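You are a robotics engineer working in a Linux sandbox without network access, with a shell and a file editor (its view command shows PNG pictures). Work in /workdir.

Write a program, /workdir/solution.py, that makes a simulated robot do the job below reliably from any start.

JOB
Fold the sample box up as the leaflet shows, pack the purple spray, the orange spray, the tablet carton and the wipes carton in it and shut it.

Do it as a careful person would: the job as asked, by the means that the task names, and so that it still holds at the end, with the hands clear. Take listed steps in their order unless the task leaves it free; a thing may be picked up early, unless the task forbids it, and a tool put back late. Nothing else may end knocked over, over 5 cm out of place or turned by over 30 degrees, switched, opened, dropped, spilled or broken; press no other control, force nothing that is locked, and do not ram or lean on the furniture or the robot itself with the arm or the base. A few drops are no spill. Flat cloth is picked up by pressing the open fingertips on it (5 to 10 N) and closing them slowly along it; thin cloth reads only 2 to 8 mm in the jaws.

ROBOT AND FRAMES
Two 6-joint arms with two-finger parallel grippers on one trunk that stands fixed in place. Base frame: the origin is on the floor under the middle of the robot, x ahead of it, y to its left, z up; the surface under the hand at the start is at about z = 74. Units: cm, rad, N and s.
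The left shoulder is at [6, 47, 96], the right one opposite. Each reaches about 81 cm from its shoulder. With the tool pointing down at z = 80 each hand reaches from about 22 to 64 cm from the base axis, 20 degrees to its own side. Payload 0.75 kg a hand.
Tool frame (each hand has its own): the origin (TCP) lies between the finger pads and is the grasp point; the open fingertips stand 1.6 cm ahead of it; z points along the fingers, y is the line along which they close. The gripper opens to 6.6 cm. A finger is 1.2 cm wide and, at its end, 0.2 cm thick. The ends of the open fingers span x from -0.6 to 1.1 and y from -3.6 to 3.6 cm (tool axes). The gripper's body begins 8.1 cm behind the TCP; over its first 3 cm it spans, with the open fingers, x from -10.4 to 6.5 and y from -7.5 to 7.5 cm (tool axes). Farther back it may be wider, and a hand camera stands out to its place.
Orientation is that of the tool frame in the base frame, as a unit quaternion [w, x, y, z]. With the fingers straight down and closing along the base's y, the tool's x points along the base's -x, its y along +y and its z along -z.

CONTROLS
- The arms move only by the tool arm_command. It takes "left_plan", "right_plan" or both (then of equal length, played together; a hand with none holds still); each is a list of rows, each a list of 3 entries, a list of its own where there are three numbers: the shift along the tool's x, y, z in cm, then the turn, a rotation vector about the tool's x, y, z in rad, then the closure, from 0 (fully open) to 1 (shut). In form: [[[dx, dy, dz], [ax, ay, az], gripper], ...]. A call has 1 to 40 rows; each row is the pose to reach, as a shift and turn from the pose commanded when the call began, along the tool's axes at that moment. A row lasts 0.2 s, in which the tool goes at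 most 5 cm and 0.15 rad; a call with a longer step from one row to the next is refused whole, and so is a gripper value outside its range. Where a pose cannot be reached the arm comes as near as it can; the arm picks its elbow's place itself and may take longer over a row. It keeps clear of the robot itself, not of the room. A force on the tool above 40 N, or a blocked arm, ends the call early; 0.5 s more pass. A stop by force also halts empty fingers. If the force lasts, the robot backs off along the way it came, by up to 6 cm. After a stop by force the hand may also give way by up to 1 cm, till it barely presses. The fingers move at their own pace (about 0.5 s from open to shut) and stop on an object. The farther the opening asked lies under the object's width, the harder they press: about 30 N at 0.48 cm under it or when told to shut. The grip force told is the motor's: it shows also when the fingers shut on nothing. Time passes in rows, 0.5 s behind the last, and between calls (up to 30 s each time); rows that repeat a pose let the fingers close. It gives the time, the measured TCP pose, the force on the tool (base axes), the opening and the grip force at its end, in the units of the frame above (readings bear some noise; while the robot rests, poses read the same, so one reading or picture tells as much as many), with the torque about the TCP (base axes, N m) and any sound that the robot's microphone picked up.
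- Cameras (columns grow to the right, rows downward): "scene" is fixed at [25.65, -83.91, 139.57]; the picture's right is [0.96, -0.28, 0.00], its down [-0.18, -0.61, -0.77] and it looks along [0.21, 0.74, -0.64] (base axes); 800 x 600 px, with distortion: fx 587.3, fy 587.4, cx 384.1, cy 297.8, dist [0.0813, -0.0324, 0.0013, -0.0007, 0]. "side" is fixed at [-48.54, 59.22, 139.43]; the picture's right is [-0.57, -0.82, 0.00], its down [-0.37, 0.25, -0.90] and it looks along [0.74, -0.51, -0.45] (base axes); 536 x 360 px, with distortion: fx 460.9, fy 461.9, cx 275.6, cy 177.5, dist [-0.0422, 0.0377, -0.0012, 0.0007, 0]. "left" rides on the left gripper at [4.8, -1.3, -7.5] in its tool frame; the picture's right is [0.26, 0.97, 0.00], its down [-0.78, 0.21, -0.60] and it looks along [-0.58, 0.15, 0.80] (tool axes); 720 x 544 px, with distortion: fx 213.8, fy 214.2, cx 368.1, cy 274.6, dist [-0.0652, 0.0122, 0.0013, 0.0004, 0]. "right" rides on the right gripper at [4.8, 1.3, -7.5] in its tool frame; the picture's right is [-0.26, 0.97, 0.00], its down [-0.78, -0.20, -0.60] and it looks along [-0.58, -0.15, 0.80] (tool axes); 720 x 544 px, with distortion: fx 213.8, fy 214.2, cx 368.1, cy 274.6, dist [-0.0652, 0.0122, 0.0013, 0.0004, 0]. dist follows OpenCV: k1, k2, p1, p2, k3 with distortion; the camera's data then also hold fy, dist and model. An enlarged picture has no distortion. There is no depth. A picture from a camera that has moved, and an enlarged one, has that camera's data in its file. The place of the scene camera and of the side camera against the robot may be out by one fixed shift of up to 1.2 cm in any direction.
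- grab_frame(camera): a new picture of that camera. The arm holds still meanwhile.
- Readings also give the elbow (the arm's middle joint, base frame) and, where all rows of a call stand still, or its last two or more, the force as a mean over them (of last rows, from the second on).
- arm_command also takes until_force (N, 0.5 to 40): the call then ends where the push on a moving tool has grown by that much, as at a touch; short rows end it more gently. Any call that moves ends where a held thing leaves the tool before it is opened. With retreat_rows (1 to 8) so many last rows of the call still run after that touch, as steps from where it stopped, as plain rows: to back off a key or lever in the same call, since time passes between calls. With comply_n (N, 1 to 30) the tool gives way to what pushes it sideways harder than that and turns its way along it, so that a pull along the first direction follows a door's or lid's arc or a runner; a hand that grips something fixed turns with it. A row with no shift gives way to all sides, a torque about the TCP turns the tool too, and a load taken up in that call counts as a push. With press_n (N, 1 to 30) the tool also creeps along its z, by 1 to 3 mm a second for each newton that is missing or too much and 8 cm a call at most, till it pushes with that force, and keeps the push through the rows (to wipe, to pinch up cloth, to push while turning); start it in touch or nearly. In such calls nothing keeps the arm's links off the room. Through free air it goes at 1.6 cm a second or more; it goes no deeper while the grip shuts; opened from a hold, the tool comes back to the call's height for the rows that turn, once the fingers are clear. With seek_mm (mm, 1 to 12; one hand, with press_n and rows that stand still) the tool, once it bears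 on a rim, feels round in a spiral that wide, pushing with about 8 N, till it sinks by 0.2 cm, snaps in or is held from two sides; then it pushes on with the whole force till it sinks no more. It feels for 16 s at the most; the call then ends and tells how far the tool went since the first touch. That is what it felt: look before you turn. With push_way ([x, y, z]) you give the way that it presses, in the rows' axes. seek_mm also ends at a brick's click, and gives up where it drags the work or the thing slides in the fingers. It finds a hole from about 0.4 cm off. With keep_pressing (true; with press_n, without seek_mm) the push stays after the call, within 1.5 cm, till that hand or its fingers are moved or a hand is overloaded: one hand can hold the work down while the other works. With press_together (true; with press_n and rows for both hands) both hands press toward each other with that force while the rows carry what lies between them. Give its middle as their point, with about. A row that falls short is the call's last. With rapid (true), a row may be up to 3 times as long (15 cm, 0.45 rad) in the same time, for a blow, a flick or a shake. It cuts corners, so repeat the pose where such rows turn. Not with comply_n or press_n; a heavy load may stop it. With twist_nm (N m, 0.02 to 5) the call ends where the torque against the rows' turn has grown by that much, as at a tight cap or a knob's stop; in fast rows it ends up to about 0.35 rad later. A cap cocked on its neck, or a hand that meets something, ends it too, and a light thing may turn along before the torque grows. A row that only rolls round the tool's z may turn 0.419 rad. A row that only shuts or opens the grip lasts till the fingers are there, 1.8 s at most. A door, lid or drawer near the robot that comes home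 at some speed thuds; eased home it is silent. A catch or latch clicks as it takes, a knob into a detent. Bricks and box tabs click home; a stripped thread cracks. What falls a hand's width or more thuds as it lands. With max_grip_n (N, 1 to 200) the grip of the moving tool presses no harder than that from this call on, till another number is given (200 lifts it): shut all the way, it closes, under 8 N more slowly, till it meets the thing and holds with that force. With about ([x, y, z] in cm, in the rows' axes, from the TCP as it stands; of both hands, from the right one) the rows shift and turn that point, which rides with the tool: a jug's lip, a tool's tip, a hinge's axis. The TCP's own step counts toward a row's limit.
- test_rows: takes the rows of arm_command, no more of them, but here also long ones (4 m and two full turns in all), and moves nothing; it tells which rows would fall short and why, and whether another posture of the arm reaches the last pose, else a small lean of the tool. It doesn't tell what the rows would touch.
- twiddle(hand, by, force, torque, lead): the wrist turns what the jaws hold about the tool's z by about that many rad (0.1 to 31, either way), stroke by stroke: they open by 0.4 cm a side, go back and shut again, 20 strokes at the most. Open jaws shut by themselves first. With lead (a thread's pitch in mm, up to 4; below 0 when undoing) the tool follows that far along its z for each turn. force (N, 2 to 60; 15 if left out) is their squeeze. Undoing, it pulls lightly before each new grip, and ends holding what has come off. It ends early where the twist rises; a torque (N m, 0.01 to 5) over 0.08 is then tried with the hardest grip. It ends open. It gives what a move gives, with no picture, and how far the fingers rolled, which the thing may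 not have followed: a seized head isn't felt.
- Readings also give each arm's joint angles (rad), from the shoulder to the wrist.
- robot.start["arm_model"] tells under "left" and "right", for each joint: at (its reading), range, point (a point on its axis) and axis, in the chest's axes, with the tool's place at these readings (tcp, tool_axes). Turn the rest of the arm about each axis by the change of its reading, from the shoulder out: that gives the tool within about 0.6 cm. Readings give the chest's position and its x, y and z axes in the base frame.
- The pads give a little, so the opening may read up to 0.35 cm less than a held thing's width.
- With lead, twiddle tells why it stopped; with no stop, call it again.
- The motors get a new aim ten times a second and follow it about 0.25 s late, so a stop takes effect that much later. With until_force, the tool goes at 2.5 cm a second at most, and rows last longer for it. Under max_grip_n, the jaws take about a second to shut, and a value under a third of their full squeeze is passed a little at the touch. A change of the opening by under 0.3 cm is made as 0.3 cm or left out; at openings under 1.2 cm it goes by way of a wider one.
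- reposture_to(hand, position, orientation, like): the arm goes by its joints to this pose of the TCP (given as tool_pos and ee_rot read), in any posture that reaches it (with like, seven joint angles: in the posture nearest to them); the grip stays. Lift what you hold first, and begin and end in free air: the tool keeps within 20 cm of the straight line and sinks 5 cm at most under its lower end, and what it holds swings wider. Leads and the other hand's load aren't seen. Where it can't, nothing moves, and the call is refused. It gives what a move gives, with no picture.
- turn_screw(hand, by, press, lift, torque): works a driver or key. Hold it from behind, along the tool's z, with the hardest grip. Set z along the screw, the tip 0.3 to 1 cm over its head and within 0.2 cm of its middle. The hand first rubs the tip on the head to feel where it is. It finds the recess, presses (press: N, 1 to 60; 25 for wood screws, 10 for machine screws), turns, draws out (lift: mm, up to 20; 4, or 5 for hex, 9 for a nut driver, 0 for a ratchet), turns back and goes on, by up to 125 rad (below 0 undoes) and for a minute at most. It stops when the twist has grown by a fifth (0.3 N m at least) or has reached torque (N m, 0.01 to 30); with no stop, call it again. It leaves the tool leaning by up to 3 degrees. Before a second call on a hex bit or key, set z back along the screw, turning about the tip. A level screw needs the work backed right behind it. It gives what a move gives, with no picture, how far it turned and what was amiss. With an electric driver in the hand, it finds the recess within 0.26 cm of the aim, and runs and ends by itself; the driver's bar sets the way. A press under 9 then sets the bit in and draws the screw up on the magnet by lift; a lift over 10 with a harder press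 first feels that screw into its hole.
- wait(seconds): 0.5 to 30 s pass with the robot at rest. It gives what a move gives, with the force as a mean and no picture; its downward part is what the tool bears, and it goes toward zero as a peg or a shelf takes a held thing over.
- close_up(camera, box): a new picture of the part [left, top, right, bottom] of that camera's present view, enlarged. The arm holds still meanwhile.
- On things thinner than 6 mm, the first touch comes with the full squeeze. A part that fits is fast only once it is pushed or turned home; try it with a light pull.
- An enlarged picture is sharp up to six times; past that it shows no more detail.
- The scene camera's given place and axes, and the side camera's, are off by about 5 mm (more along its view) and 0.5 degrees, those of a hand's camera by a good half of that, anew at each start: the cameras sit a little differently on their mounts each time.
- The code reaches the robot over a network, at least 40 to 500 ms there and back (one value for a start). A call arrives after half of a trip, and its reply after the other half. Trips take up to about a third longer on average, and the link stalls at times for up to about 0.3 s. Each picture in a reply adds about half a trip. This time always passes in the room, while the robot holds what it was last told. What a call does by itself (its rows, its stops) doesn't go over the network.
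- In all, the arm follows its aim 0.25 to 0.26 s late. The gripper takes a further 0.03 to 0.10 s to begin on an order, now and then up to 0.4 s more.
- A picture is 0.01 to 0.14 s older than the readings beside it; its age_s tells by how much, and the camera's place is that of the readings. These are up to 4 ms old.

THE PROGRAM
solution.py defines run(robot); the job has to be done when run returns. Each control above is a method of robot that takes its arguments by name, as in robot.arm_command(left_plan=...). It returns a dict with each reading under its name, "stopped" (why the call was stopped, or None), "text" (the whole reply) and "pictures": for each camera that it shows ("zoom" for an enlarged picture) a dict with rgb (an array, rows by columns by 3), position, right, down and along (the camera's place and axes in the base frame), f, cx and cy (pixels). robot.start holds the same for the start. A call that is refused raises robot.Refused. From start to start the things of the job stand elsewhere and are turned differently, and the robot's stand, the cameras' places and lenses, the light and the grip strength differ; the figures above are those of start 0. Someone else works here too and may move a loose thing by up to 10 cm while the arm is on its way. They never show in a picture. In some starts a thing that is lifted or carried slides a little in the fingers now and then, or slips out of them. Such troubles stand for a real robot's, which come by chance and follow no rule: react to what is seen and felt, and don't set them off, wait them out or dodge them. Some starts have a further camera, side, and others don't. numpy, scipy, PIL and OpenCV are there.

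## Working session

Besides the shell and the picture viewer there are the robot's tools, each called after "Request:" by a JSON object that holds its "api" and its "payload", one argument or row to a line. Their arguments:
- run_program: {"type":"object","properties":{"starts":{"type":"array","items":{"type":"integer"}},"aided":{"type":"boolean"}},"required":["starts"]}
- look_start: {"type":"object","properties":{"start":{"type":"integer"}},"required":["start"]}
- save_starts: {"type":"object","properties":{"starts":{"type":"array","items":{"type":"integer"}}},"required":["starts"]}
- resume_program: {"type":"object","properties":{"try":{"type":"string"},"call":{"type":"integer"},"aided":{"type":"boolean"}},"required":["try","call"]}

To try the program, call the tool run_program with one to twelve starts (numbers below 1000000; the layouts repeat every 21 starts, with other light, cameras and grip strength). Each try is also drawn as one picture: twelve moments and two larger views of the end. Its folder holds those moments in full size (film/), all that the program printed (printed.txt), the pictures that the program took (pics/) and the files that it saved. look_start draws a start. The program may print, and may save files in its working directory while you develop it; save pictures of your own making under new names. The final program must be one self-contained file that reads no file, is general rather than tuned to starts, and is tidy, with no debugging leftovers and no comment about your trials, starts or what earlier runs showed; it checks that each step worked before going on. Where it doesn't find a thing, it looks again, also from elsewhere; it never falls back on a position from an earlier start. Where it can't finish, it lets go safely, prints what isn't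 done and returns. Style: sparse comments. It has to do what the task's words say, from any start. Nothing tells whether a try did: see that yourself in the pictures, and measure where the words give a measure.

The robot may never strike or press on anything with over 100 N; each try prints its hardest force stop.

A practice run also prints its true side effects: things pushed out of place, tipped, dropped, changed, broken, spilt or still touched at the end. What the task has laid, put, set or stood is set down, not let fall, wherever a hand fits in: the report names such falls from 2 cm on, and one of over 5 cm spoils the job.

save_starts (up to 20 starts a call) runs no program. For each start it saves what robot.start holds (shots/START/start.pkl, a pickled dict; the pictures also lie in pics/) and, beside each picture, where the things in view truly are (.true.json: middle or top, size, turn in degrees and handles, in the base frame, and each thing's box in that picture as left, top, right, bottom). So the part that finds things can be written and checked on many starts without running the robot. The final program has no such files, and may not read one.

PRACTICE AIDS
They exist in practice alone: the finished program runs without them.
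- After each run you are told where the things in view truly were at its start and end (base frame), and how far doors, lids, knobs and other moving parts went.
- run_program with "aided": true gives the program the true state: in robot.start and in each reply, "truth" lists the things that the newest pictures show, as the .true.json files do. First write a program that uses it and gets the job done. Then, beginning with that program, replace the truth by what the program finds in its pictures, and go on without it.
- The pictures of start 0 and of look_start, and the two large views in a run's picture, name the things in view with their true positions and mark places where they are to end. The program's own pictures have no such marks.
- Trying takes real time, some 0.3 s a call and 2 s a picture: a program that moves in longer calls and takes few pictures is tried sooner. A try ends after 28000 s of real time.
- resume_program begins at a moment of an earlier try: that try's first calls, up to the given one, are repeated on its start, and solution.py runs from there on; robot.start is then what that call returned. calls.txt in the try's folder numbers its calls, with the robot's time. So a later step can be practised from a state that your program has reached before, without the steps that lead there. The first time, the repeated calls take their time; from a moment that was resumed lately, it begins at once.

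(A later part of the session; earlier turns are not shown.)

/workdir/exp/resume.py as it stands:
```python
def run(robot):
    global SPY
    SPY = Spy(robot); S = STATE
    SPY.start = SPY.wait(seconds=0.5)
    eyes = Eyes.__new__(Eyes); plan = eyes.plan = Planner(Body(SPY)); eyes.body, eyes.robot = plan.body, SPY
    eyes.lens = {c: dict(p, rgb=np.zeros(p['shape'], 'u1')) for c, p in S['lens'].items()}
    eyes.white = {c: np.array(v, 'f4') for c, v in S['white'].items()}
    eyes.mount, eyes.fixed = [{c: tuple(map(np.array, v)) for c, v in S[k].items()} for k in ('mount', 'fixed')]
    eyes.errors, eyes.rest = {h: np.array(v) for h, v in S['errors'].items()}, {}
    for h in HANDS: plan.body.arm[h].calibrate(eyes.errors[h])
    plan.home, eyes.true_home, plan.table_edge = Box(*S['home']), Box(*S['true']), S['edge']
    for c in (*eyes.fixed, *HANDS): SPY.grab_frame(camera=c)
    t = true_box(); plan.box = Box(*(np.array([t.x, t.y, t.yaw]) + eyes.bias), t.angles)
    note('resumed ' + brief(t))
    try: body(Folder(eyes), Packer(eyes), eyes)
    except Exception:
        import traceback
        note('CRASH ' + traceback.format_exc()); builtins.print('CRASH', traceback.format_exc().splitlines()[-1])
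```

```bash
cd /workdir && cat src/k_pack.py src/l_job.py src/e_goods.py; cat exp/trial.py
```

```text
# ---------------------------------------------------------------- packing

Grip = namedtuple('Grip', 'spin lean along width')
WALLS = ['floor'] + SIDES + FORE_EARS + REAR_EARS + FRONT_CHAIN
WIDER = 0.55


class Packer(Worker):
    def __init__(self, eyes):
        super().__init__(eyes)
        self.held = None

    def within(self, item, across, back, front):
        X, Y, _ = self.plan.box.local(item.points()).T
        return np.abs(X).max() < across and Y.min() > -back and Y.max() < front

    def stowed(self, item):
        """Whether it lies in the box, clear of where the lid's wings and flap go."""
        return self.within(item, 8.8, 8.4, 6.6)

    def others(self, kind):
        return [item for item in {**self.plan.goods, **self.plan.packed}.values() if item.kind != kind]

    def neighbours(self, kind):
        """Points of the other goods, in the box's frame."""
        return self.plan.box.local(np.vstack([NOTHING] + [item.points() for item in self.others(kind)]))

    def slots(self, kind):
        """(cost, item) for free places in the box: sprays across its back, cartons before them."""
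        box, others = self.plan.box, self.others(kind)
        if Item(kind, 0, 0, 0).round:
            places = [(2 * (y + 5.7) + 0.1 * abs(x), x, y, yaw)
                      for x, y, yaw in itertools.product((0, -1.6, 1.6), np.arange(-5.7, 3.5, 0.25), (0, 180))]
        else:
            places = [(0.6 * abs(y - 3.4) + 0.4 * abs(abs(x) - 3.7), x, y, yaw)
                      for x, y, yaw in itertools.product((-4.8, -3.7, 0, 3.7, 4.8), np.arange(4.4, -5.5, -0.25), range(0, 360, 90))]
        slots = [(cost, Item(kind, *box.world((x, y, 0))[:2], box.yaw + yaw)) for cost, x, y, yaw in sorted(places)]
        return [(cost, item) for cost, item in slots
                if self.within(item, 8.2, 7.3, 6.95) and not any(item.meets(one, 0.2) for one in others)]

    def stopovers(self, kind):
        """(cost, item) for free places on the table, from where a thing can be taken with a better grip."""
        box, rest = self.plan.box, np.vstack(list(self.eyes.rest.values()))
        taken = cKDTree(np.vstack([self.neighbours(kind), box.points(), box.local(rest)])[:, :2])
        return [(20 + 0.1 * abs(x - 42), Item(kind, x, y, yaw))
                for x, y in itertools.product(range(38, 57, 3), np.arange(-6, rest[:, 1].max(initial=15) - 3, 3))
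                if taken.query(box.local((x, y, 0))[:2])[0] > 6.5 for yaw in range(0, 360, 30)]

    def priced(self, cost, poses, around, least=0.05, **more):
        """An option for poses that are given in the room, if the fingers stay clear of the points around."""
        poses = [self.plan.box.local_pose(pose) for pose in poses]
        gap = hand_gap(poses[-1], around[np.linalg.norm(around - poses[-1].p, axis=1) < 18])
        return [Option(cost + 4 * max(0.55 - gap, 0), poses, [{}] * len(poses), WALLS, **more)] * bool(gap > least)

    def surroundings(self, kind):
        walls = self.plan.box.points(WALLS[1:])
        return np.vstack([self.neighbours(kind), walls])

    def best(self, hand, options, far=WORK_X):
        """(cost, option) for the cheapest of the options that the hand can do."""
        plan = self.plan
        for cost, option, poses in plan.ranked(hand, options, [plan.box], 0):
            if plan.clears_box(option) and all(plan.in_room(hand_corners(pose), far) for pose in plan.box.poses(poses)):
                return cost[0], option
        return np.inf, None

    def placing(self, hand, grip, slots, around):
        """(cost, option) for the best way to set down what is held with that grip."""
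        options, tried = [], {}
        for cost, item in slots:
            for roll in (0, 10, -10, 20, -20) if item.round else (0,):
                if tried.setdefault((item.yaw, roll), 0) < 9 and cosd(roll) * cosd(grip.lean) > cosd(48):
                    found = self.priced(cost + (roll / 20) ** 2, [item.grasp(grip, WIDER, roll)], around, args=item)
                    options += found
                    tried[item.yaw, roll] += len(found)
        return self.best(hand, options)

    @staticmethod
    def approach(item, grip, roll):
        """The pose from which the thing is looked at and the one, with open fingers, in which it is taken."""
        pose = item.grasp(grip, 2.2, roll)
        return [lifted(shifted(pose, -pose.R[:, 2] * 8), TABLE + 6), pose]

    def picking(self, item):
        """The hand, and the option for it, with which a thing is best taken and then set down."""
        around, slots, found = self.surroundings(item.kind), self.slots(item.kind), []
        far = max(WORK_X, item.points()[:, 0].max() + 1.5)
        spins, shifts, rolls = ((0, 180), (0,), (0,)) if item.round else (range(0, 360, 90), (0, -1.2, 1.2), (0, 10, -10))
        for hand, spin, lean, along in itertools.product(HANDS, spins, LEANS + (46, -46), shifts):
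            grip, options = Grip(spin, lean, along, item.kind.size[spin % 180 == 0]), []
            for roll in rolls:
                cost = (lean / 35) ** 2 + abs(along) / 2 + abs(roll) / 4 + 5 * (grip.width > 5)
                options += self.priced(cost, self.approach(item, grip, roll), around, args=(grip, roll))
            cost, option = self.best(hand, options, far)
            found += [(cost, hand, option)] * bool(option)
        best = (np.inf, None, None)
        for cost, hand, option in sorted(found, key=lambda entry: entry[0]):
            if cost < best[0]:
                cost += min(self.placing(hand, option.args[0], slots, around)[0], 20)
                best = min(best, (cost, hand, option), key=lambda entry: entry[0])
        if not best[2]:
            raise Trouble(f'no hand can take the {item.kind.name}')
        return best[1:]

    @staticmethod
    def near(item, seen, distance):
        """seen, turned like item, if it is as good as the same."""
        if seen:
            turned = wrap(seen.yaw - item.yaw, 360 if item.round else 180)
            if np.hypot(seen.x - item.x, seen.y - item.y) < distance and abs(turned) < 14:
                return seen._replace(yaw=item.yaw + turned)

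    def pick(self, kind):
        plan, go, local = self.plan, self.plan.go, self.plan.box.local_pose
        self.eyes.watch_goods()
        seen = self.eyes.locate(kind, HANDS[0])
        for _ in range(4):
            item = plan.goods[kind] = seen
            hand, option = self.picking(item)
            self.chosen = (hand, option.poses[0].R)
            plan.park(other(hand))
            plan.come_over(hand, option.poses[0])
            go(hand, option.poses[:1], 3.0)
            seen = spot([self.eyes.view(hand)], kind)
            note(f'pick {hand} {kind.name} {option.args}', item=seen or item) #DEBUG
            if item := self.near(item, seen, 1.5):
                break
            seen = seen or self.eyes.locate(kind, hand)
        else:
            raise Trouble(f'the {kind.name} does not stay where it is')
        grip, roll = option.args
        above, pose = map(local, self.approach(item, grip, roll))
        self.body.arm[hand].trail = []
        go(hand, [above, shifted(pose, -pose.R[:, 2] * 2.5), pose], 1.5)
        seen = spot([self.eyes.view(hand)], kind)
        note(f'  between {bool(seen)}', item=seen or item) #DEBUG
        if not self.near(item, seen, 1.2):
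            raise Stopped(f'the {kind.name} is not between the fingers')
        self.feel(hand, [shifted(pose, UP * (CARD - hand_corners(pose)[:, 2].min()))])
        go(hand, [pose] * 2 + [pose._replace(w=0.0)] * 6, max_grip_n=kind.squeeze)
        note(f'  gripped {self.body.opening(hand)} {self.body.squeeze(hand)}N', item=item) #DEBUG
        if not self.has(hand, kind, grip):
            go(hand, [pose] * 3)
            raise Stopped(f'the {kind.name} is not in the grip')
        taken = plan.box.poses([pose])[0]
        self.held, self.body.load[hand] = (hand, kind, grip), (item.points() - taken.p) @ taken.R
        del plan.goods[kind]
        self.body.arm[hand].trail = []
        go(hand, [shifted(pose, UP * 1.5)], 0.7)
        go(hand, [lifted(above, plan.clear_height())], 2.0)
        self.body.arm[hand].trail = []

    def has(self, hand, kind, grip):
        return -0.8 < self.body.opening(hand) - grip.width < 0.45

    def forget_load(self):
        self.held, self.body.load = None, {}

    def put(self, in_box=True):
        plan, (hand, kind, grip) = self.plan, self.held
        around = self.surroundings(kind)
        option = self.placing(hand, grip, self.slots(kind) * in_box, around)[1] or self.placing(hand, grip, self.stopovers(kind), around)[1]
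        if not option:
            raise Trouble(f'there is no place for the {kind.name}')
        pose, self.chosen = option.poses[0], (hand, option.poses[0].R)
        plan.come_over(hand, pose)
        self.see(hand)
        plan.come_over(hand, pose)
        note(f'put {plan.box.local(option.args.origin)} {wrap(option.args.yaw - plan.box.yaw):.0f} cost {option.cost:.1f} op {self.body.opening(hand)}', item=option.args) #DEBUG
        self.come_down(hand, pose)
        if self.within(option.args, 8.2, 7.3, 6.95):
            pose = shifted(pose, -EY * max(plan.box.local(option.args.points())[:, 1].max() - 5.8, 0))
        plan.go(hand, [shifted(pose, UP * 0.5), pose, pose._replace(push=-UP * 4)], step=0.4)
        note(f'  down {self.body.pose(hand).p[2] - self.body.arm[hand].want.p[2]:.2f} op {self.body.opening(hand)}', item=option.args) #DEBUG
        if self.body.pose(hand).p[2] - self.body.arm[hand].want.p[2] > 1.5:
            raise Stopped(f'the {kind.name} has come down on something')
        self.forget_load()
        pose = pose._replace(w=min(self.body.opening(hand) + WIDER + 0.15, OPEN))
        self.body.arm[hand].want = self.body.arm[hand].want._replace(w=pose.w)
        plan.go(hand, [pose._replace(push=-UP * 2)] * 4 + [pose, shifted(pose, UP * 3)], step=0.8)
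        plan.go(hand, [lifted(pose, 9.0)._replace(w=OPEN)], 3.0, max_grip_n=200)
        self.body.arm[hand].trail = []

    def check(self, kind, hand):
        """Look where a thing lies; tells whether it is packed."""
        item = self.eyes.locate(kind, hand)
        self.plan.packed.pop(kind, None)
        self.plan.goods.pop(kind, None)
        (self.plan.packed if self.stowed(item) else self.plan.goods)[kind] = item
        note(f'  check {kind.name} {self.stowed(item)} {self.plan.box.local(item.origin)} {wrap(item.yaw - self.plan.box.yaw):.0f}', item=item) #DEBUG
        return kind in self.plan.packed

    def pack_one(self, kind):
        self.plan.failed = []
        for _ in range(12):
            if self.held and not self.has(*self.held):
                print(f'the {kind.name} has slipped out of the fingers')
                self.forget_load()
            elif self.held:
                self.attempt(self.put)
            elif self.check(kind, self.chosen[0]):
                return
            else:
                self.attempt(self.pick, kind)
        raise Trouble(f'the {kind.name} is not packed')

    def pack(self):
        for kind in KINDS * 2:
            self.pack_one(kind)


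# ---------------------------------------------------------------- the job

def give_up(packer):
    """Set down what is held and take both hands off the work."""
    try:
        if packer.held and packer.has(*packer.held):
            packer.put(in_box=False)
        for hand in HANDS if packer.plan.box else ():
            packer.get_clear(hand)
            packer.plan.park(hand)
    except Trouble as why:
        print(why)


def run(robot):
    eyes = Eyes(Planner(Body(robot)))
    folder, packer = Folder(eyes), Packer(eyes)
    steps = [('finding the box', eyes.survey), ('folding it', folder.fold), ('packing it', packer.pack), ('shutting it', folder.shut)]
    for index, (_, step) in enumerate(steps):
        try:
            step()
        except Trouble as why:
            print(f"{why}; not done: {', '.join(name for name, _ in steps[index:])}")
            return give_up(packer)
    print('the box is folded, packed and shut')
# ---------------------------------------------------------------- the goods

Kind = namedtuple('Kind', 'name colour size grasp squeeze')
KINDS = [Kind('purple spray', 'purple', (11.6, 3.1, 3.1), -2.0, 14), Kind('orange spray', 'orange', (11.6, 3.1, 3.1), -2.0, 14),
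         Kind('tablet carton', 'green', (6.0, 4.0, 2.2), 0.0, 8), Kind('wipes carton', 'blue', (6.0, 4.5, 2.0), 0.0, 8)]
# log(red / green) and log(blue / green)
PALETTE = {'white': (0, 0), 'card': (0.18, -0.22), 'wall': (-0.17, 0.08), 'teal': (-0.6, 0.04), 'yellow': (0.04, -0.4),
           'orange': (0.4, -0.48), 'purple': (0.1, 0.28), 'green': (-0.36, -0.2), 'blue': (-0.34, 0.34)}
SHADE = {name: index + 1 for index, name in enumerate(PALETTE)}
BLURRED = [('blue', 'wall'), ('green', 'wall'), ('green', 'teal'), ('orange', 'yellow'), ('yellow', 'orange'), ('white', 'wall')]
WORTH = np.pad([[(1.5 if drawn == seen else 0 if (drawn, seen) in BLURRED else -0.6) * (0.4 if drawn == 'white' else 1)
                 for seen in PALETTE] for drawn in PALETTE], (1, 0))


def rod(start, end, radius, count=2):
    return np.array([(x, radius * cosd(a), 1.55 + radius * sind(a)) for x in np.linspace(start, end, count) for a in range(0, 360, 30)])


@functools.cache
def parts_of(kind):
    """(corners, shade) of the convex parts that show; x runs along the thing from its middle, z up from its underside."""
    length, width, height = kind.size
    if width == height:
        cuts, shades = (-5.7, -3.8, -3.55, -1.5, -0.6, 0.35), ('yellow', kind.colour, 'white', kind.colour, 'yellow')
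        return [(rod(a, b, 1.3 if shade == 'yellow' else 1.5), SHADE[shade]) for a, b, shade in zip(cuts, cuts[1:], shades)] + [
            (rod(1.2, 5.4, 0.8), SHADE['purple'] * (kind.colour == 'purple'))]
    return [(block((-length / 2, length / 2), (-width / 2, width / 2), (0, height)), SHADE[kind.colour]),
            (block((-2.5, 2.5), (-0.35 * width, 0.35 * width), (height,)), SHADE['white'])]


@functools.cache
def cloud_of(kind):
    length, width, height = kind.size
    if width == height:
        return np.vstack([rod(-5.8, 0.6, 1.55, 10), rod(1.2, 5.8, 1.05, 7)])
    return block(np.linspace(-length, length, 11) / 2, np.linspace(-width, width, 8) / 2, (0, height / 2, height))


class Item(namedtuple('Item', 'kind x y yaw')):
    """One of the goods where it lies: on the table, the rest or the box's floor, which are all within 3 mm of BASE."""
    BASE = TABLE + CARD

    @property
    def round(self):
        return self.kind.size[1] == self.kind.size[2]

    @property
    def origin(self):
        return np.array([self.x, self.y, self.BASE])

    def world(self, points):
        return np.asarray(points) @ about(UP, self.yaw).T + self.origin

    def points(self):
        return self.world(cloud_of(self.kind))

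    def ground(self):
        """The item and, under a spray, its part of the rest."""
        return np.vstack([self.points(), self.world(block(range(-6, 7), (-3.3, -2, 2, 3.3)[:4 * self.round], (0.3,)).reshape(-1, 3))])

    def meets(self, item, margin):
        outlines = [((a.x, a.y), np.add(a.kind.size[:2], margin).tolist(), a.yaw) for a in (self, item)]
        return cv2.rotatedRectangleIntersection(*outlines)[0] > 0

    def grasp(self, grip, wider, roll=0):
        """The pose that takes it with that grip, rolled about its middle."""
        middle = UP * self.kind.size[2] / 2
        pose = standing(np.array([grip.along, 0, 0.85]), about(EY, grip.lean) @ DOWN, min(grip.width + wider, OPEN))
        R = about(UP, self.yaw + grip.spin) @ about(EX, roll)
        return Pose(self.world(middle + EX * self.kind.grasp) + R @ (pose.p - middle), R @ pose.R, pose.w)


def shades_of(view):
    """For each pixel the nearest colour of the palette; 0 where it is dark or hidden."""
    if view.shades is None:
        red, green, blue = np.moveaxis(np.log(view.rgb + 0.1), 2, 0)
        nearest = np.argmin([(red - green - a) ** 2 + (blue - green - b) ** 2 for a, b in PALETTE.values()], axis=0) + 1
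        view.shades = (nearest * (view.free > 0.5) * (view.rgb.max(2) > np.where(nearest > SHADE['teal'], 0.22, DARK))).astype('u1')
    return view.shades


def likeness(view, item):
    """The areas (cm2) of the item that the picture bears out less those that it belies, and both together."""
    shades, depth = shades_of(view), (item.origin - view.t) @ view.R[:, 2]
    parts = sorted(((item.world(corners), shade) for corners, shade in parts_of(item.kind)),
                   key=lambda part: -np.linalg.norm(part[0].mean(0) - view.t))
    outlines = [view.pixels(corners) for corners, _ in parts]
    (left, top), (right, bottom) = np.clip([np.vstack(outlines).min(0), np.vstack(outlines).max(0) + 2], 0, shades.shape[::-1]).astype(int)
    if depth < 6 or left == right or top == bottom:
        return np.zeros(2)
    drawn = np.zeros((bottom - top, right - left), 'u1')
    for outline, (_, shade) in zip(outlines, parts):
        cv2.fillConvexPoly(drawn, cv2.convexHull(((outline - [left, top]) * 16).astype('i4')), shade, shift=4)
    worth = WORTH[drawn, shades[top:bottom, left:right]]
    return np.array([worth.sum(), np.abs(worth).sum()]) * (depth / view.f[0]) ** 2 * depth / np.linalg.norm(item.origin - view.t)


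def spot(views, kind):
    """The thing of that kind where the pictures show it, or None."""
    def score(place):
        return sum(max(likeness(view, Item(kind, *place))[0], -2) for view in views)

    seeds = []
    for view in views:
        _, _, stats, middles = cv2.connectedComponentsWithStats((shades_of(view) == SHADE[kind.colour]).astype('u1'))
        for index in 1 + np.argsort(-stats[1:, cv2.CC_STAT_AREA])[:6]:
            ray = view.R @ [*(middles[index] - view.c) / view.f, 1]
            x, y, _ = view.t + ray * (TABLE + 2 - view.t[2]) / min(ray[2], -0.01)
            if stats[index, cv2.CC_STAT_AREA] > 8 and 12 < x < 90 and abs(y) < 50:
                seeds.append((x, y))
    if not seeds:
        return None
    behind = 1.0 if kind.grasp else 0.0
    found = [climb(score, max(((x + behind * cosd(yaw), y + behind * sind(yaw), yaw) for x, y in seeds), key=score),
                   np.diag([1.0, 1.0, 12]), 2) for yaw in range(0, 360, 30)]
    item = Item(kind, *climb(score, max(found, key=lambda entry: entry[1])[0], np.diag([0.2, 0.2, 3]), 2)[0])
    return item if any(good > 6 and good > 0.5 * both for good, both in (likeness(view, item) for view in views)) else None


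def trial(f, name, upto, G, P, H, err=0.0, args=(0, -12, 1), hand='right'):
    plan, go, body = f.plan, f.plan.go, f.body
    Stroke.LEVEL = -2.4 + err
    s = Stroke(plan.box.folded({name: 0}), [name], 170, *args)
    plan.come_over(hand, s.beside(0.7)); f.see(hand); plan.come_over(hand, s.beside(0.7))
    t0 = true_box(); out = t0.R @ s.out
    def state():
        t = true_box(); F = np.array(body.reply[hand + '_force']); e = body.pose(hand); w = body.arm[hand].want
        tilt = np.degrees(rotvec(e.R @ w.R.T) @ (t0.R @ s.axis))
        return f"a={t.angles[name]:.1f} d={(t.origin - t0.origin) @ out:.2f} op={body.opening(hand)} sq={body.squeeze(hand):.1f} Fz={F[2]:.0f} Fo={F @ out:.0f} eo={(e.p - w.p) @ out:.2f} ez={e.p[2] - w.p[2]:.2f} et={tilt:.1f}"
    try:
        f.come_down(hand, s.beside(0.7)); f.feel(hand, [s.beside(0.7)])
        s.foot = s.foot - s.out * 0.4
        go(hand, [shifted(s.beside(1.1), UP * 0.05), shifted(s.beside(0.0), UP * 0.05), s.beside(0.0), s.pose(s.LEVEL, OPEN, P, H)], step=0.4)
        a = state()
        keys = [s.course[0]] * 9 + [k for k in s.course if k[0] <= upto]
        go(hand, [s.pose(t, w, P, H)._replace(w=s.lengths[0] - 0.2) for _, t, w in keys], max_grip_n=G)
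        note(f'T {name} to {keys[-1][0]:.0f} w{keys[-1][2]:.2f} G{G} P{P} H{H} e{err}| {a} | {state()}')
        body.arm[hand].want = body.arm[hand].want._replace(w=body.opening(hand))
        go(hand, [s.pose(keys[-1][1], min(body.opening(hand) + m, OPEN), 6) for m in (0.3, 0.6, 0.9)], max_grip_n=200)
        f.let_up(hand)
    except Trouble as why:
        print(why); f.get_clear(hand)
    f.see(hand)
```

```bash
cd /workdir && cat src/h_eyes.py; cat exp/hybrid.py; cat mkres.py
```

```text
# ---------------------------------------------------------------- looking

Sighting = namedtuple('Sighting', 'hand q R t weight')
ERRORS = np.repeat([0.05, 0.05, 0.6, 0.009, 0.3, 0.006], 3)
FLAT = np.full(len(CREASES), 0.01)
LINK = block((-4.5, 4.5), (-4.5, 4.5), (-4.5, 4.5))


def matched(views, box, names=PANELS):
    """The length (pixels) of those panels' edges that is in view, and the share of it that the pictures bear out."""
    panel, length, sharp = np.hstack([view.contour(box) for view in views])
    length = length * np.isin(panel, [list(PANELS).index(name) for name in names])
    return length.sum(), length @ (sharp > 0.35) / (length.sum() + 1)


def recognise(views, guess, changed):
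    """The box as the pictures show it, and how unsure (cm or degrees) its x, y, yaw and folds remain."""
    loose = [3 + CREASES.index(name) for name in changed]
    spread = np.array([1.5, 1.5, 4] + [15 if name in changed else 2.5 if abs(guess.angles[name]) > 3 else 0.7 for name in CREASES])
    steps = np.diag([2.0, 2.0, 6.0] + [12.0] * len(CREASES))[[0, 1, 2] + loose]
    step = climb(lambda step: sum(view.cover(guess.stepped(step)) for view in views) - 120 * np.abs(step / spread).sum(),
                 0 * spread, steps, 3)[0]
    found = []
    for box in [guess] + [guess.stepped(step)] * bool(step.any()):
        tried = [copy.copy(view) for view in views]
        box = adjust(tried, box, spread)[0]
        for name in changed:
            box = max((box.folded({name: angle}) for angle in [box.angles[name], *range(-45 * ('ear' in name), 125, 3)]),
                      key=lambda box: sum(view.agreement(box) for view in tried) - 0.5 * abs(box.angles[name] - guess.angles[name]))
        box, known = adjust(tried, box, spread, ((2.5, 1.8), (1.3, 1.0)))
        found.append((sum(view.agreement(box) for view in tried), box, known, tried))
    _, box, known, views = max(found, key=lambda entry: entry[0])
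    doubt = np.sqrt(np.diag(np.linalg.inv(known + np.diag(priors(views, spread)))))[:len(spread)]
    if matched(views, box)[1] < 0.7:
        doubt[:3] = spread[:3]
    for name, index in zip(changed, loose):
        length, share = matched(views, box, [name])
        if length < 40 or share < 0.55:
            doubt[index] = spread[index]
    return box, doubt


def register(view, blank):
    """Move a camera to where its picture of the flat blank puts it; returns what the picture tells, if it is a good one."""
    scale = np.repeat([1, 0.6 / np.linalg.norm(view.t - blank.origin)], 3)

    def score(change):
        moved = copy.copy(view)
        moved.move(*np.split(change * scale, 2))
        return moved.cover(blank) - 60 * change @ change

    view.move(*np.split(climb(score, np.zeros(6), np.eye(6), 2)[0] * scale, 2))
    view.slack = (1.0, scale[3])
    for _ in range(3):
        known = adjust([view], blank, np.r_[1e-3, 1e-3, 1e-3, FLAT])[1][-6:, -6:]
    length, share = matched([view], blank)
    note(f'   register {length:.0f} {share:.2f}') #DEBUG
    return known if length > 400 and share > 0.85 else None


class Eyes:
    """Calibrates the arms and cameras on the flat blank, then keeps track of the box and the goods."""

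    def __init__(self, planner):
        self.plan, self.body, self.robot = planner, planner.body, planner.body.robot
        start = self.robot.start
        self.lens = start['pictures']
        self.white = {camera: white_of(picture) for camera, picture in self.lens.items()}
        self.fixed = {camera: (camera_axes(picture), np.array(picture['position'], float))
                      for camera, picture in self.lens.items() if camera not in HANDS}
        self.errors, self.mount, self.sightings, self.rest = {hand: 0 * ERRORS for hand in HANDS}, {}, [], {}
        for hand in HANDS:
            R, picture = Rotation.from_quat(np.roll(start[hand + '_ee_rot'], -1)).as_matrix(), self.lens[hand]
            self.mount[hand] = R.T @ camera_axes(picture), np.subtract(picture['position'], start[hand + '_tool_pos']) @ R

    def camera(self, hand, q):
        """Where a hand's camera truly is at these joint readings."""
        (R, t), errors = self.mount[hand], self.errors[hand]
        place, axes = self.body.arm[hand].place(q)
        return axes @ turn(errors[15:]) @ R, place + axes @ (t + errors[12:15])

    def robot_parts(self, camera):
        parts = []
        for hand, arm in self.body.arm.items():
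            pose, joints = self.body.pose(hand), arm.chain(arm.q)[3]
            parts += [part @ pose.R.T + pose.p for part in np.split(finger_corners(pose.w), 2) + HOUSING * (hand != camera)]
            parts += [np.vstack([joints[k] + LINK, joints[k + 1] + LINK]) for k in (1, 2) if hand != camera]
        return parts

    def view(self, camera, picture=None):
        picture = picture or self.robot.grab_frame(camera=camera)['pictures'][camera]
        if camera not in HANDS:
            return View(picture, self.white[camera], *self.fixed[camera], self.robot_parts(camera))
        arm, tool = self.body.arm[camera], camera_axes(picture) @ self.mount[camera][0].T
        q = Arm(camera).solve(picture['position'] - tool @ self.mount[camera][1], tool)
        if np.abs(q - arm.q).max() < 0.1:
            arm.q = q
        return View(picture, self.white[camera], *self.camera(camera, arm.q), self.robot_parts(camera))

    def close_view(self, camera):
        """An enlarged view of the box."""
        lens, (R, t) = self.lens[camera], self.fixed.get(camera) or self.camera(camera, self.body.arm[camera].q)
        v = (self.plan.box.world(self.plan.box.points()) - t) @ R
        pixels = v[:, :2] / np.maximum(v[:, 2:], 1) * lens['f'] + [lens['cx'], lens['cy']]
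        margin = 5 * lens['f'] / np.linalg.norm(v, axis=1).mean()
        low, high = np.clip([pixels.min(0) - margin, pixels.max(0) + margin], 0, lens['rgb'].shape[1::-1]).astype(int)
        if (high - low).min() < 40 or (high - low).max() > 450:
            return self.view(camera)
        return self.view(camera, self.robot.close_up(camera=camera, box=low.tolist() + high.tolist())['pictures']['zoom'])

    @staticmethod
    def find_blank(views):
        def score(place):
            return sum(view.cover(Box(*place)) * (np.linalg.norm(view.t - [40, 0, TABLE]) / view.f[0]) ** 2 for view in views)

        seeds = sorted(itertools.product((34, 44, 54), (-24, -12, 0, 12), range(-180, 180, 30)), key=score)[-4:]
        place = max((climb(score, seed, np.diag([4, 4, 12])) for seed in seeds), key=lambda found: found[1])[0]
        for view in views:
            view.slack = (0.8, 0.01)
        box = adjust(views, Box(*place), np.r_[2, 2, 5, FLAT])[0]
        length, share = matched(views, box)
        return box if length > 350 and share > 0.7 else None

    def sight(self, hand):
        """Note where a picture of the flat blank puts the hand's camera, and now and then calibrate anew."""
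        box, view = self.plan.box, self.view(hand)
        known = register(view, box)
        if known is not None:
            unsure = np.linalg.inv(known + np.diag(np.repeat([0.01, 10], 3))) + np.diag(np.repeat([0.02, 0.0006], 3) ** 2)
            self.sightings.append(Sighting(hand, self.body.arm[hand].q, box.R.T @ view.R, box.local(view.t),
                                           np.linalg.cholesky(np.linalg.inv(unsure)).T))
            if self.sighted(hand) in (1, 3, 6):
                self.settle()
        return view

    def sighted(self, hand):
        return sum(sighting.hand == hand for sighting in self.sightings)

    def settle(self):
        """Fit the errors of both arms and cameras, and the blank's place, to all sightings."""
        def misfits(values):
            box, found = self.plan.home.stepped(values[:3] * self.anchor), [values]
            for hand, errors in zip(HANDS, values[3:].reshape(2, -1) * ERRORS):
                self.errors[hand] = errors
                self.body.arm[hand].calibrate(errors)
            for hand, q, R, t, weight in self.sightings:
                axes, place = self.camera(hand, q)
                found.append(weight @ np.r_[place - box.world(t), cv2.Rodrigues(axes @ (box.R @ R).T)[0][:, 0]])
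            self.plan.box = box
            return np.concatenate(found)

        start = np.concatenate([np.zeros(3)] + [self.errors[hand] / ERRORS for hand in HANDS])
        self.misfit = misfits(least_squares(misfits, start, loss='soft_l1', f_scale=2.0, max_nfev=40).x)

    anchor = 1.5

    def lookouts(self, hand, count):
        """Poses over the blank that are as unlike each other as the arm's joints allow."""
        box, arm = self.plan.box, self.body.arm[hand]
        poses = [lifted(Pose(box.world((x, y, 0)) - R[:, 2] * 14, R), TABLE + 11)
                 for x, y in itertools.product((-9, 9), (12, -3, -20)) for _, R in attitudes((0, 20, 38))]
        joints = arm.solve(np.array([pose.p for pose in poses]), np.array([pose.R for pose in poses]))
        fit = [k for k in np.flatnonzero(arm.at_ease(joints) & (np.abs(joints[:, 5]) < 2.4))
               if hand_corners(poses[k])[:, 0].min() > 15 and poses[k].p[0] > PLATFORM_X + 5 and self.plan.clears_room([poses[k]])]
        marks, chosen = joints * [3, 3, 3, 1.3, 2, 0.8], []
        while len(chosen) < min(count, len(fit)):
            chosen.append(max(fit, key=lambda k: np.linalg.norm(marks[k] - marks[chosen], axis=1).min(initial=99)))
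        while chosen:
            nearest = min(chosen, key=lambda k: np.abs(joints[k] - arm.q).max())
            chosen.remove(nearest)
            yield poses[nearest]

    def visit(self, hand, pose):
        try:
            self.plan.travel(hand, pose)
        except Trouble as why:
            print(why)
            return False
        return True

    def survey(self):
        """Find the blank, calibrate the arms and the cameras on it and find the table's edge."""
        plan, views = self.plan, []
        plan.box = self.find_blank([self.view(camera, self.lens[camera]) for camera in self.fixed])
        if not plan.box:
            for hand in HANDS:
                plan.park(hand)
            plan.box = self.find_blank([self.view(camera) for camera in self.lens])
        if not plan.box:
            raise Trouble('the flat box is not to be seen')
        plan.home = plan.box
        self.debug('home') #DEBUG
        for hand in HANDS:
            self.sight(hand)
            plan.park(hand)
            self.sight(hand)
        for hand in HANDS:
            views += [self.sight(hand) for pose in self.lookouts(hand, 11) if self.visit(hand, pose)]
            if self.sighted(hand) < 6:
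                raise Trouble(f'the {hand} arm could not be calibrated')
            plan.park(hand)
        self.settle()
        plan.home = plan.box
        for camera in list(self.fixed):
            view = self.close_view(camera)
            if register(view, plan.box) is None:
                del self.fixed[camera]
            else:
                self.fixed[camera] = view.R, view.t
        xs = np.arange(16, 40, 0.5)
        ground = np.stack(np.meshgrid(xs, np.arange(-42, 26), [TABLE]), -1)[:, :, 0]
        bare = sum(view.sample(view.lit * (view.rgb.mean(2) > 0.62) * (view.rgb[..., 0] - view.rgb[..., 2] < BROWN), view.pixels(ground))
                   for view in views)
        plan.table_edge = xs[np.argmax((bare > 1.5).mean(0) > 0.2)]

    def look(self, hand, changed=()):
        """Find the box anew, with more cameras and from elsewhere if need be; changed names creases that have been worked."""
        needed = np.array([0.15, 0.15, 0.8] + [2.0 if name in changed else 99 for name in CREASES])
        views = []
        for view in self.views(hand):
            views.append(view)
            if changed and len(views) < 2:
                continue
            box, doubt = recognise(views, self.plan.box, changed)
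            if (doubt < needed * (1 + 2 * (len(views) > len(self.fixed) + 1))).all():
                break
        else:
            if (doubt > 3 * needed)[:3].any():
                raise Trouble('the box cannot be made out')
        self.plan.box = box

    def views(self, hand):
        view = self.view(hand)
        view.slack = (0.06, 0.002)
        yield view
        for camera in [*self.fixed, other(hand)]:
            yield self.close_view(camera)
        yield from self.views_from_above(hand, [self.plan.box.world((0, y, 0)) for y in (2, -10)])

    def views_from_above(self, hand, targets):
        """A view of each target, each time with the hand turned another way."""
        plan, arm, taken = self.plan, self.body.arm[hand], []
        for target in targets:
            poses = [lifted(Pose(target - R[:, 2] * 20, R), TABLE + max(plan.box.top, 12) + 4) for _, R in attitudes((0, 25, 40))]
            joints = arm.solve(np.array([pose.p for pose in poses]), np.array([pose.R for pose in poses]))
            fit = [k for k in np.flatnonzero(arm.at_ease(joints)) if plan.clears_room([poses[k]])
                   and all(angle_between(poses[k], pose) > 1.0 for pose in taken)]
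            if fit:
                taken.append(poses[min(fit, key=lambda k: np.abs(joints[k] - arm.q).max() + 2 * poses[k].R[2, 2])])
                plan.make_way(hand, taken[-1])
                if self.visit(hand, taken[-1]):
                    yield self.view(hand)

    def note_goods(self, views):
        """Bring the goods that are not yet packed up to date, as far as these views show them."""
        plan = self.plan
        for kind in KINDS:
            item = None if kind in plan.packed else spot(views, kind)
            if item:
                plan.goods[kind] = item
                self.rest.setdefault(kind, item.ground() if item.round else NOTHING)
        plan.things = np.vstack([NOTHING, *self.rest.values(), *(item.ground() for item in plan.goods.values())])

    def watch_goods(self):
        self.note_goods([self.view(camera) for camera in [*list(self.fixed)[:1], HANDS[0]]])

    def locate(self, kind, hand):
        """Where that thing is now; it is looked for with every camera, and then from above."""
        views = itertools.chain((self.view(camera) for camera in (hand, *self.fixed, other(hand))),
                                self.views_from_above(HANDS[0], [self.plan.box.origin] + [
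                                    np.array([x, y, TABLE]) for x, y in ((36, 20), (54, 22), (66, 20), (52, 2), (34, 4))]))
        item = next(filter(None, (spot([view], kind) for view in views)), None)
        if not item:
            raise Trouble(f'the {kind.name} is not to be seen')
        return item




# ================= debugging harness (truth-checked vision, logging, dumps)
import pickle, time, builtins
TRUE = {'front': 'front wall', 'rim': 'wall top', 'inner': 'inner wall', 'back': 'back wall', 'lid': 'lid', 'flap': 'lid flap'}
for m, sd in (('+', 'left'), ('-', 'right')):
    TRUE.update({'side' + m: sd + ' side', 'fore ear' + m: sd + ' front ear', 'rear ear' + m: sd + ' back ear', 'wing' + m: sd + ' lid wing'})
np.set_printoptions(precision=2, suppress=True, linewidth=200)
ALL_VIEWS, OVERRIDE = True, True
class Spy:
    def __init__(s, robot):
        s.robot, s.start, s.Refused, s.T, s.t, s.n = robot, robot.start, robot.Refused, {}, 0, 0
        s.mock = type(robot).__name__ == 'Mock'; s.take(robot.start)
    def take(s, r):
        s.T.update({t['name']: t for t in r.get('truth', [])}); s.t = r.get('time_s', s.t)
        for p in r.get('pictures', {}).values(): p['call'] = s.n
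    def __getattr__(s, name):
        def call(**k):
            s.n += 1; r = getattr(s.robot, name)(**k); s.take(r); return r
        return call
def true_box():
    T = SPY.T
    if 'sample box' not in T: return None
    return Box(*T['sample box']['centre'][:2], wrap(T['sample box']['yaw'] - 180), {k: T.get('sample box ' + n, {'now': 0})['now'] for k, n in ((k, TRUE[k]) for k in CREASES)})
def true_item(kind):
    g = SPY.T.get(kind.name)
    return g and Item(kind, *g['centre'][:2], g['yaw'] + 90 * bool(kind.grasp))
def brief(box, names=None):
    return f'({box.x:.1f},{box.y:.1f},{box.yaw:.0f}) ' + ' '.join(f'{k}={v:.0f}' for k, v in box.angles.items() if (k in names if names is not None else abs(v) > 1))
def note(text, names=None, item=None):
    if names is not None and true_box(): text += ' | ' + brief(true_box(), names)
    if item and true_item(item.kind):
        g = true_item(item.kind); text += f" | err {item.x - g.x:.1f},{item.y - g.y:.1f},{wrap(item.yaw - g.yaw, 360 if g.round else 180):.0f} true {g.x:.1f},{g.y:.1f},{SPY.T[g.kind.name]['centre'][2]},{g.yaw:.0f} tilt {SPY.T[g.kind.name]['tilt']}"
    with open('log.txt', 'a') as f: f.write(f'{SPY.n:4d} {SPY.t:4.0f} {text}\n')
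def print(*a):
    note('!! ' + ' '.join(map(str, a))[:300])
    if str(a[0]).startswith('the box is') or 'not done' in str(a[0]): builtins.print(*a)
def dump(what):
    with open('dump.pkl', 'ab') as f: pickle.dump(what, f)
def recipe(v):
    return dict(v.recipe, slack=v.slack)
PlainEyes = Eyes
class Eyes(PlainEyes):
    def view(self, camera, picture=None):
        picture = picture or self.robot.grab_frame(camera=camera)['pictures'][camera]
        v = super().view(camera, picture)
        v.recipe = dict(camera=camera, call=picture.get('call'), white=self.white[camera], R=v.R, t=v.t, parts=self.robot_parts(camera), q=camera in HANDS and self.body.arm[camera].q)
        return v
    def debug(self, what):
        if true_box():
            note(f'home {brief(self.plan.box)}', [])
    def survey(self):
        if SPY.mock:
            self.plan.home = self.plan.box = true_box(); self.plan.table_edge = SPY.robot.edge
            for h in HANDS:
                self.plan.park(h)
                for pose in self.lookouts(h, 11): self.visit(h, pose)
                self.plan.park(h)
            return
        super().survey()
        def tell():
            note(f'surveyed {brief(self.plan.box)} {self.plan.box.yaw:.2f} edge {self.plan.table_edge} fixed {list(self.fixed)} n {[self.sighted(h) for h in HANDS]} misfit {np.sqrt((self.misfit[39:] ** 2).mean()):.2f}', [])
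            for h in HANDS: note(f'   {h} {self.errors[h] * np.repeat([57.3, 57.3, 1, 57.3, 1, 57.3], 3)}')
        tell()
        dump(dict(what='survey', errors=dict(self.errors), fixed=self.fixed, home=vars(self.plan.home), edge=self.plan.table_edge, sightings=[tuple(s) for s in self.sightings], truth=true_box() and vars(true_box())))
    def look(self, hand, changed=()):
        if SPY.mock:
            if 'front' in changed and 'rim' in changed: self.plan.box = self.plan.box.folded(LOCKED)
            self.plan.box = self.plan.box.stepped(np.random.randn(17) * np.repeat([0.1, 0.3], [3, 14]) * SPY.robot.noise)
            return
        guess, cache, source = self.plan.box, [], PlainEyes.views(self, hand)
        def views(hand):
            for v in source:
                cache.append(v); yield v
        self.views, t0, lost = views, time.process_time(), False
        try: super().look(hand, changed)
        except Trouble:
            lost = True
            if not (OVERRIDE and true_box()): raise
        used = len(cache)
        while ALL_VIEWS and changed and len(cache) < len(self.fixed) + 2: cache.append(next(source))
        got, true = self.plan.box, true_box()
        dump(dict(what='look', guess=(guess.x, guess.y, guess.yaw, guess.angles), true=true and (true.x, true.y, true.yaw, true.angles), changed=list(changed), views=[recipe(v) for v in cache], used=used))
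        if not true: return note(f'   look {used} {brief(got, changed)}')
        err = np.array([got.x - true.x, got.y - true.y, got.yaw - true.yaw]) - self.bias
        off = {n: round(got.angles[n] - true.angles[n]) for n in CREASES if abs(got.angles[n] - true.angles[n]) > 4}
        bad = lost or np.abs(err[:2]).max() > 0.5 or abs(err[2]) > 2
        if changed or bad or off: note(f'   look {used} {"BAD " * bool(bad)}{"LOST " * lost}{err} {off or ""}', changed)
        if OVERRIDE and bad: self.plan.box = Box(*(np.array([true.x, true.y, true.yaw]) + self.bias), got.angles)
        if OVERRIDE: self.plan.box = self.plan.box.folded({n: true.angles[n] for n, e in off.items() if abs(e) > 6 + 4 * (n not in changed)})
    def bias(self):
        home, true = self.plan.home, self.true_home
        return np.array([home.x - true.x, home.y - true.y, home.yaw - true.yaw])
    def __init__(self, planner):
        super().__init__(planner); self.true_home = true_box()
plain_spot, plain_run = spot, run
def spot(views, kind):
    if SPY.mock: return SPY.robot.items.setdefault(kind, true_item(kind))
    item = plain_spot(views, kind)
    dump(dict(what='spot', kind=kind.name, got=item and tuple(item[1:]), true=SPY.T.get(kind.name), views=[recipe(v) for v in views]))
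    return item
def run(robot):
    global SPY
    SPY = Spy(robot)
    if SPY.mock:
        plain_put, plain_forget = Packer.placing, Packer.forget_load
        def placing(self, *a):
            r = plain_put(self, *a); self.slot = r[1] and r[1].args; return r
        def forget(self):
            it = self.slot; d = self.plan.box.R @ EY * max(self.plan.box.local(it.points())[:, 1].max() - 5.8, 0) * self.within(it, 8.2, 7.3, 6.95)
            robot.items[self.held[1]] = it._replace(x=it.x - d[0], y=it.y - d[1]); plain_forget(self)
        Packer.placing, Packer.forget_load, Packer.has = placing, forget, lambda *a: True
        Eyes.view = lambda *a: None
    try: plain_run(SPY)
    except Exception:
        import traceback
        note('CRASH ' + traceback.format_exc()); builtins.print('CRASH', traceback.format_exc().splitlines()[-1])
"""mkres.py RUN_DIR body.py : solution.py that restores the survey's results and runs body(folder, packer, eyes)"""
import sys,subprocess,base64,pickle,json
from tmp.d import *
d='runs/'+sys.argv[1]
S=[e for e in load(d) if e['what']=='survey'][0]
lens={os.path.basename(p)[4:-4]:picture(p) for p in sorted(glob.glob(d+'/pics/000_*.png'))}
start=pickle.load(open(f"shots/{int(sys.argv[1].split('start')[1])%21}/start.pkl",'rb'))
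white={c:white_of(p).tolist() for c,p in lens.items()}
mount={}
for hand in HANDS:
    R,p=Rotation.from_quat(np.roll(start[hand+'_ee_rot'],-1)).as_matrix(),start['pictures'][hand]
    mount[hand]=((R.T@camera_axes(p)).tolist(),(np.subtract(p['position'],start[hand+'_tool_pos'])@R).tolist())
st=dict(lens={c:dict(f=p['f'],cx=p['cx'],cy=p['cy'],shape=p['rgb'].shape) for c,p in lens.items()},white=white,mount=mount,
        errors={h:v.tolist() for h,v in S['errors'].items()},fixed={c:(R.tolist(),t.tolist()) for c,(R,t) in S['fixed'].items()},
        home=[float(S['home'][k]) for k in('x','y','yaw')],true=[float(S['truth'][k]) for k in('x','y','yaw')],edge=float(S['edge']))
open('tmp/res_tail.py','w').write(f'\nSTATE = {st!r}\n'+open('exp/resume.py').read()+open(sys.argv[2]).read())
subprocess.run(['./b.sh','tmp/res_tail.py'])
```

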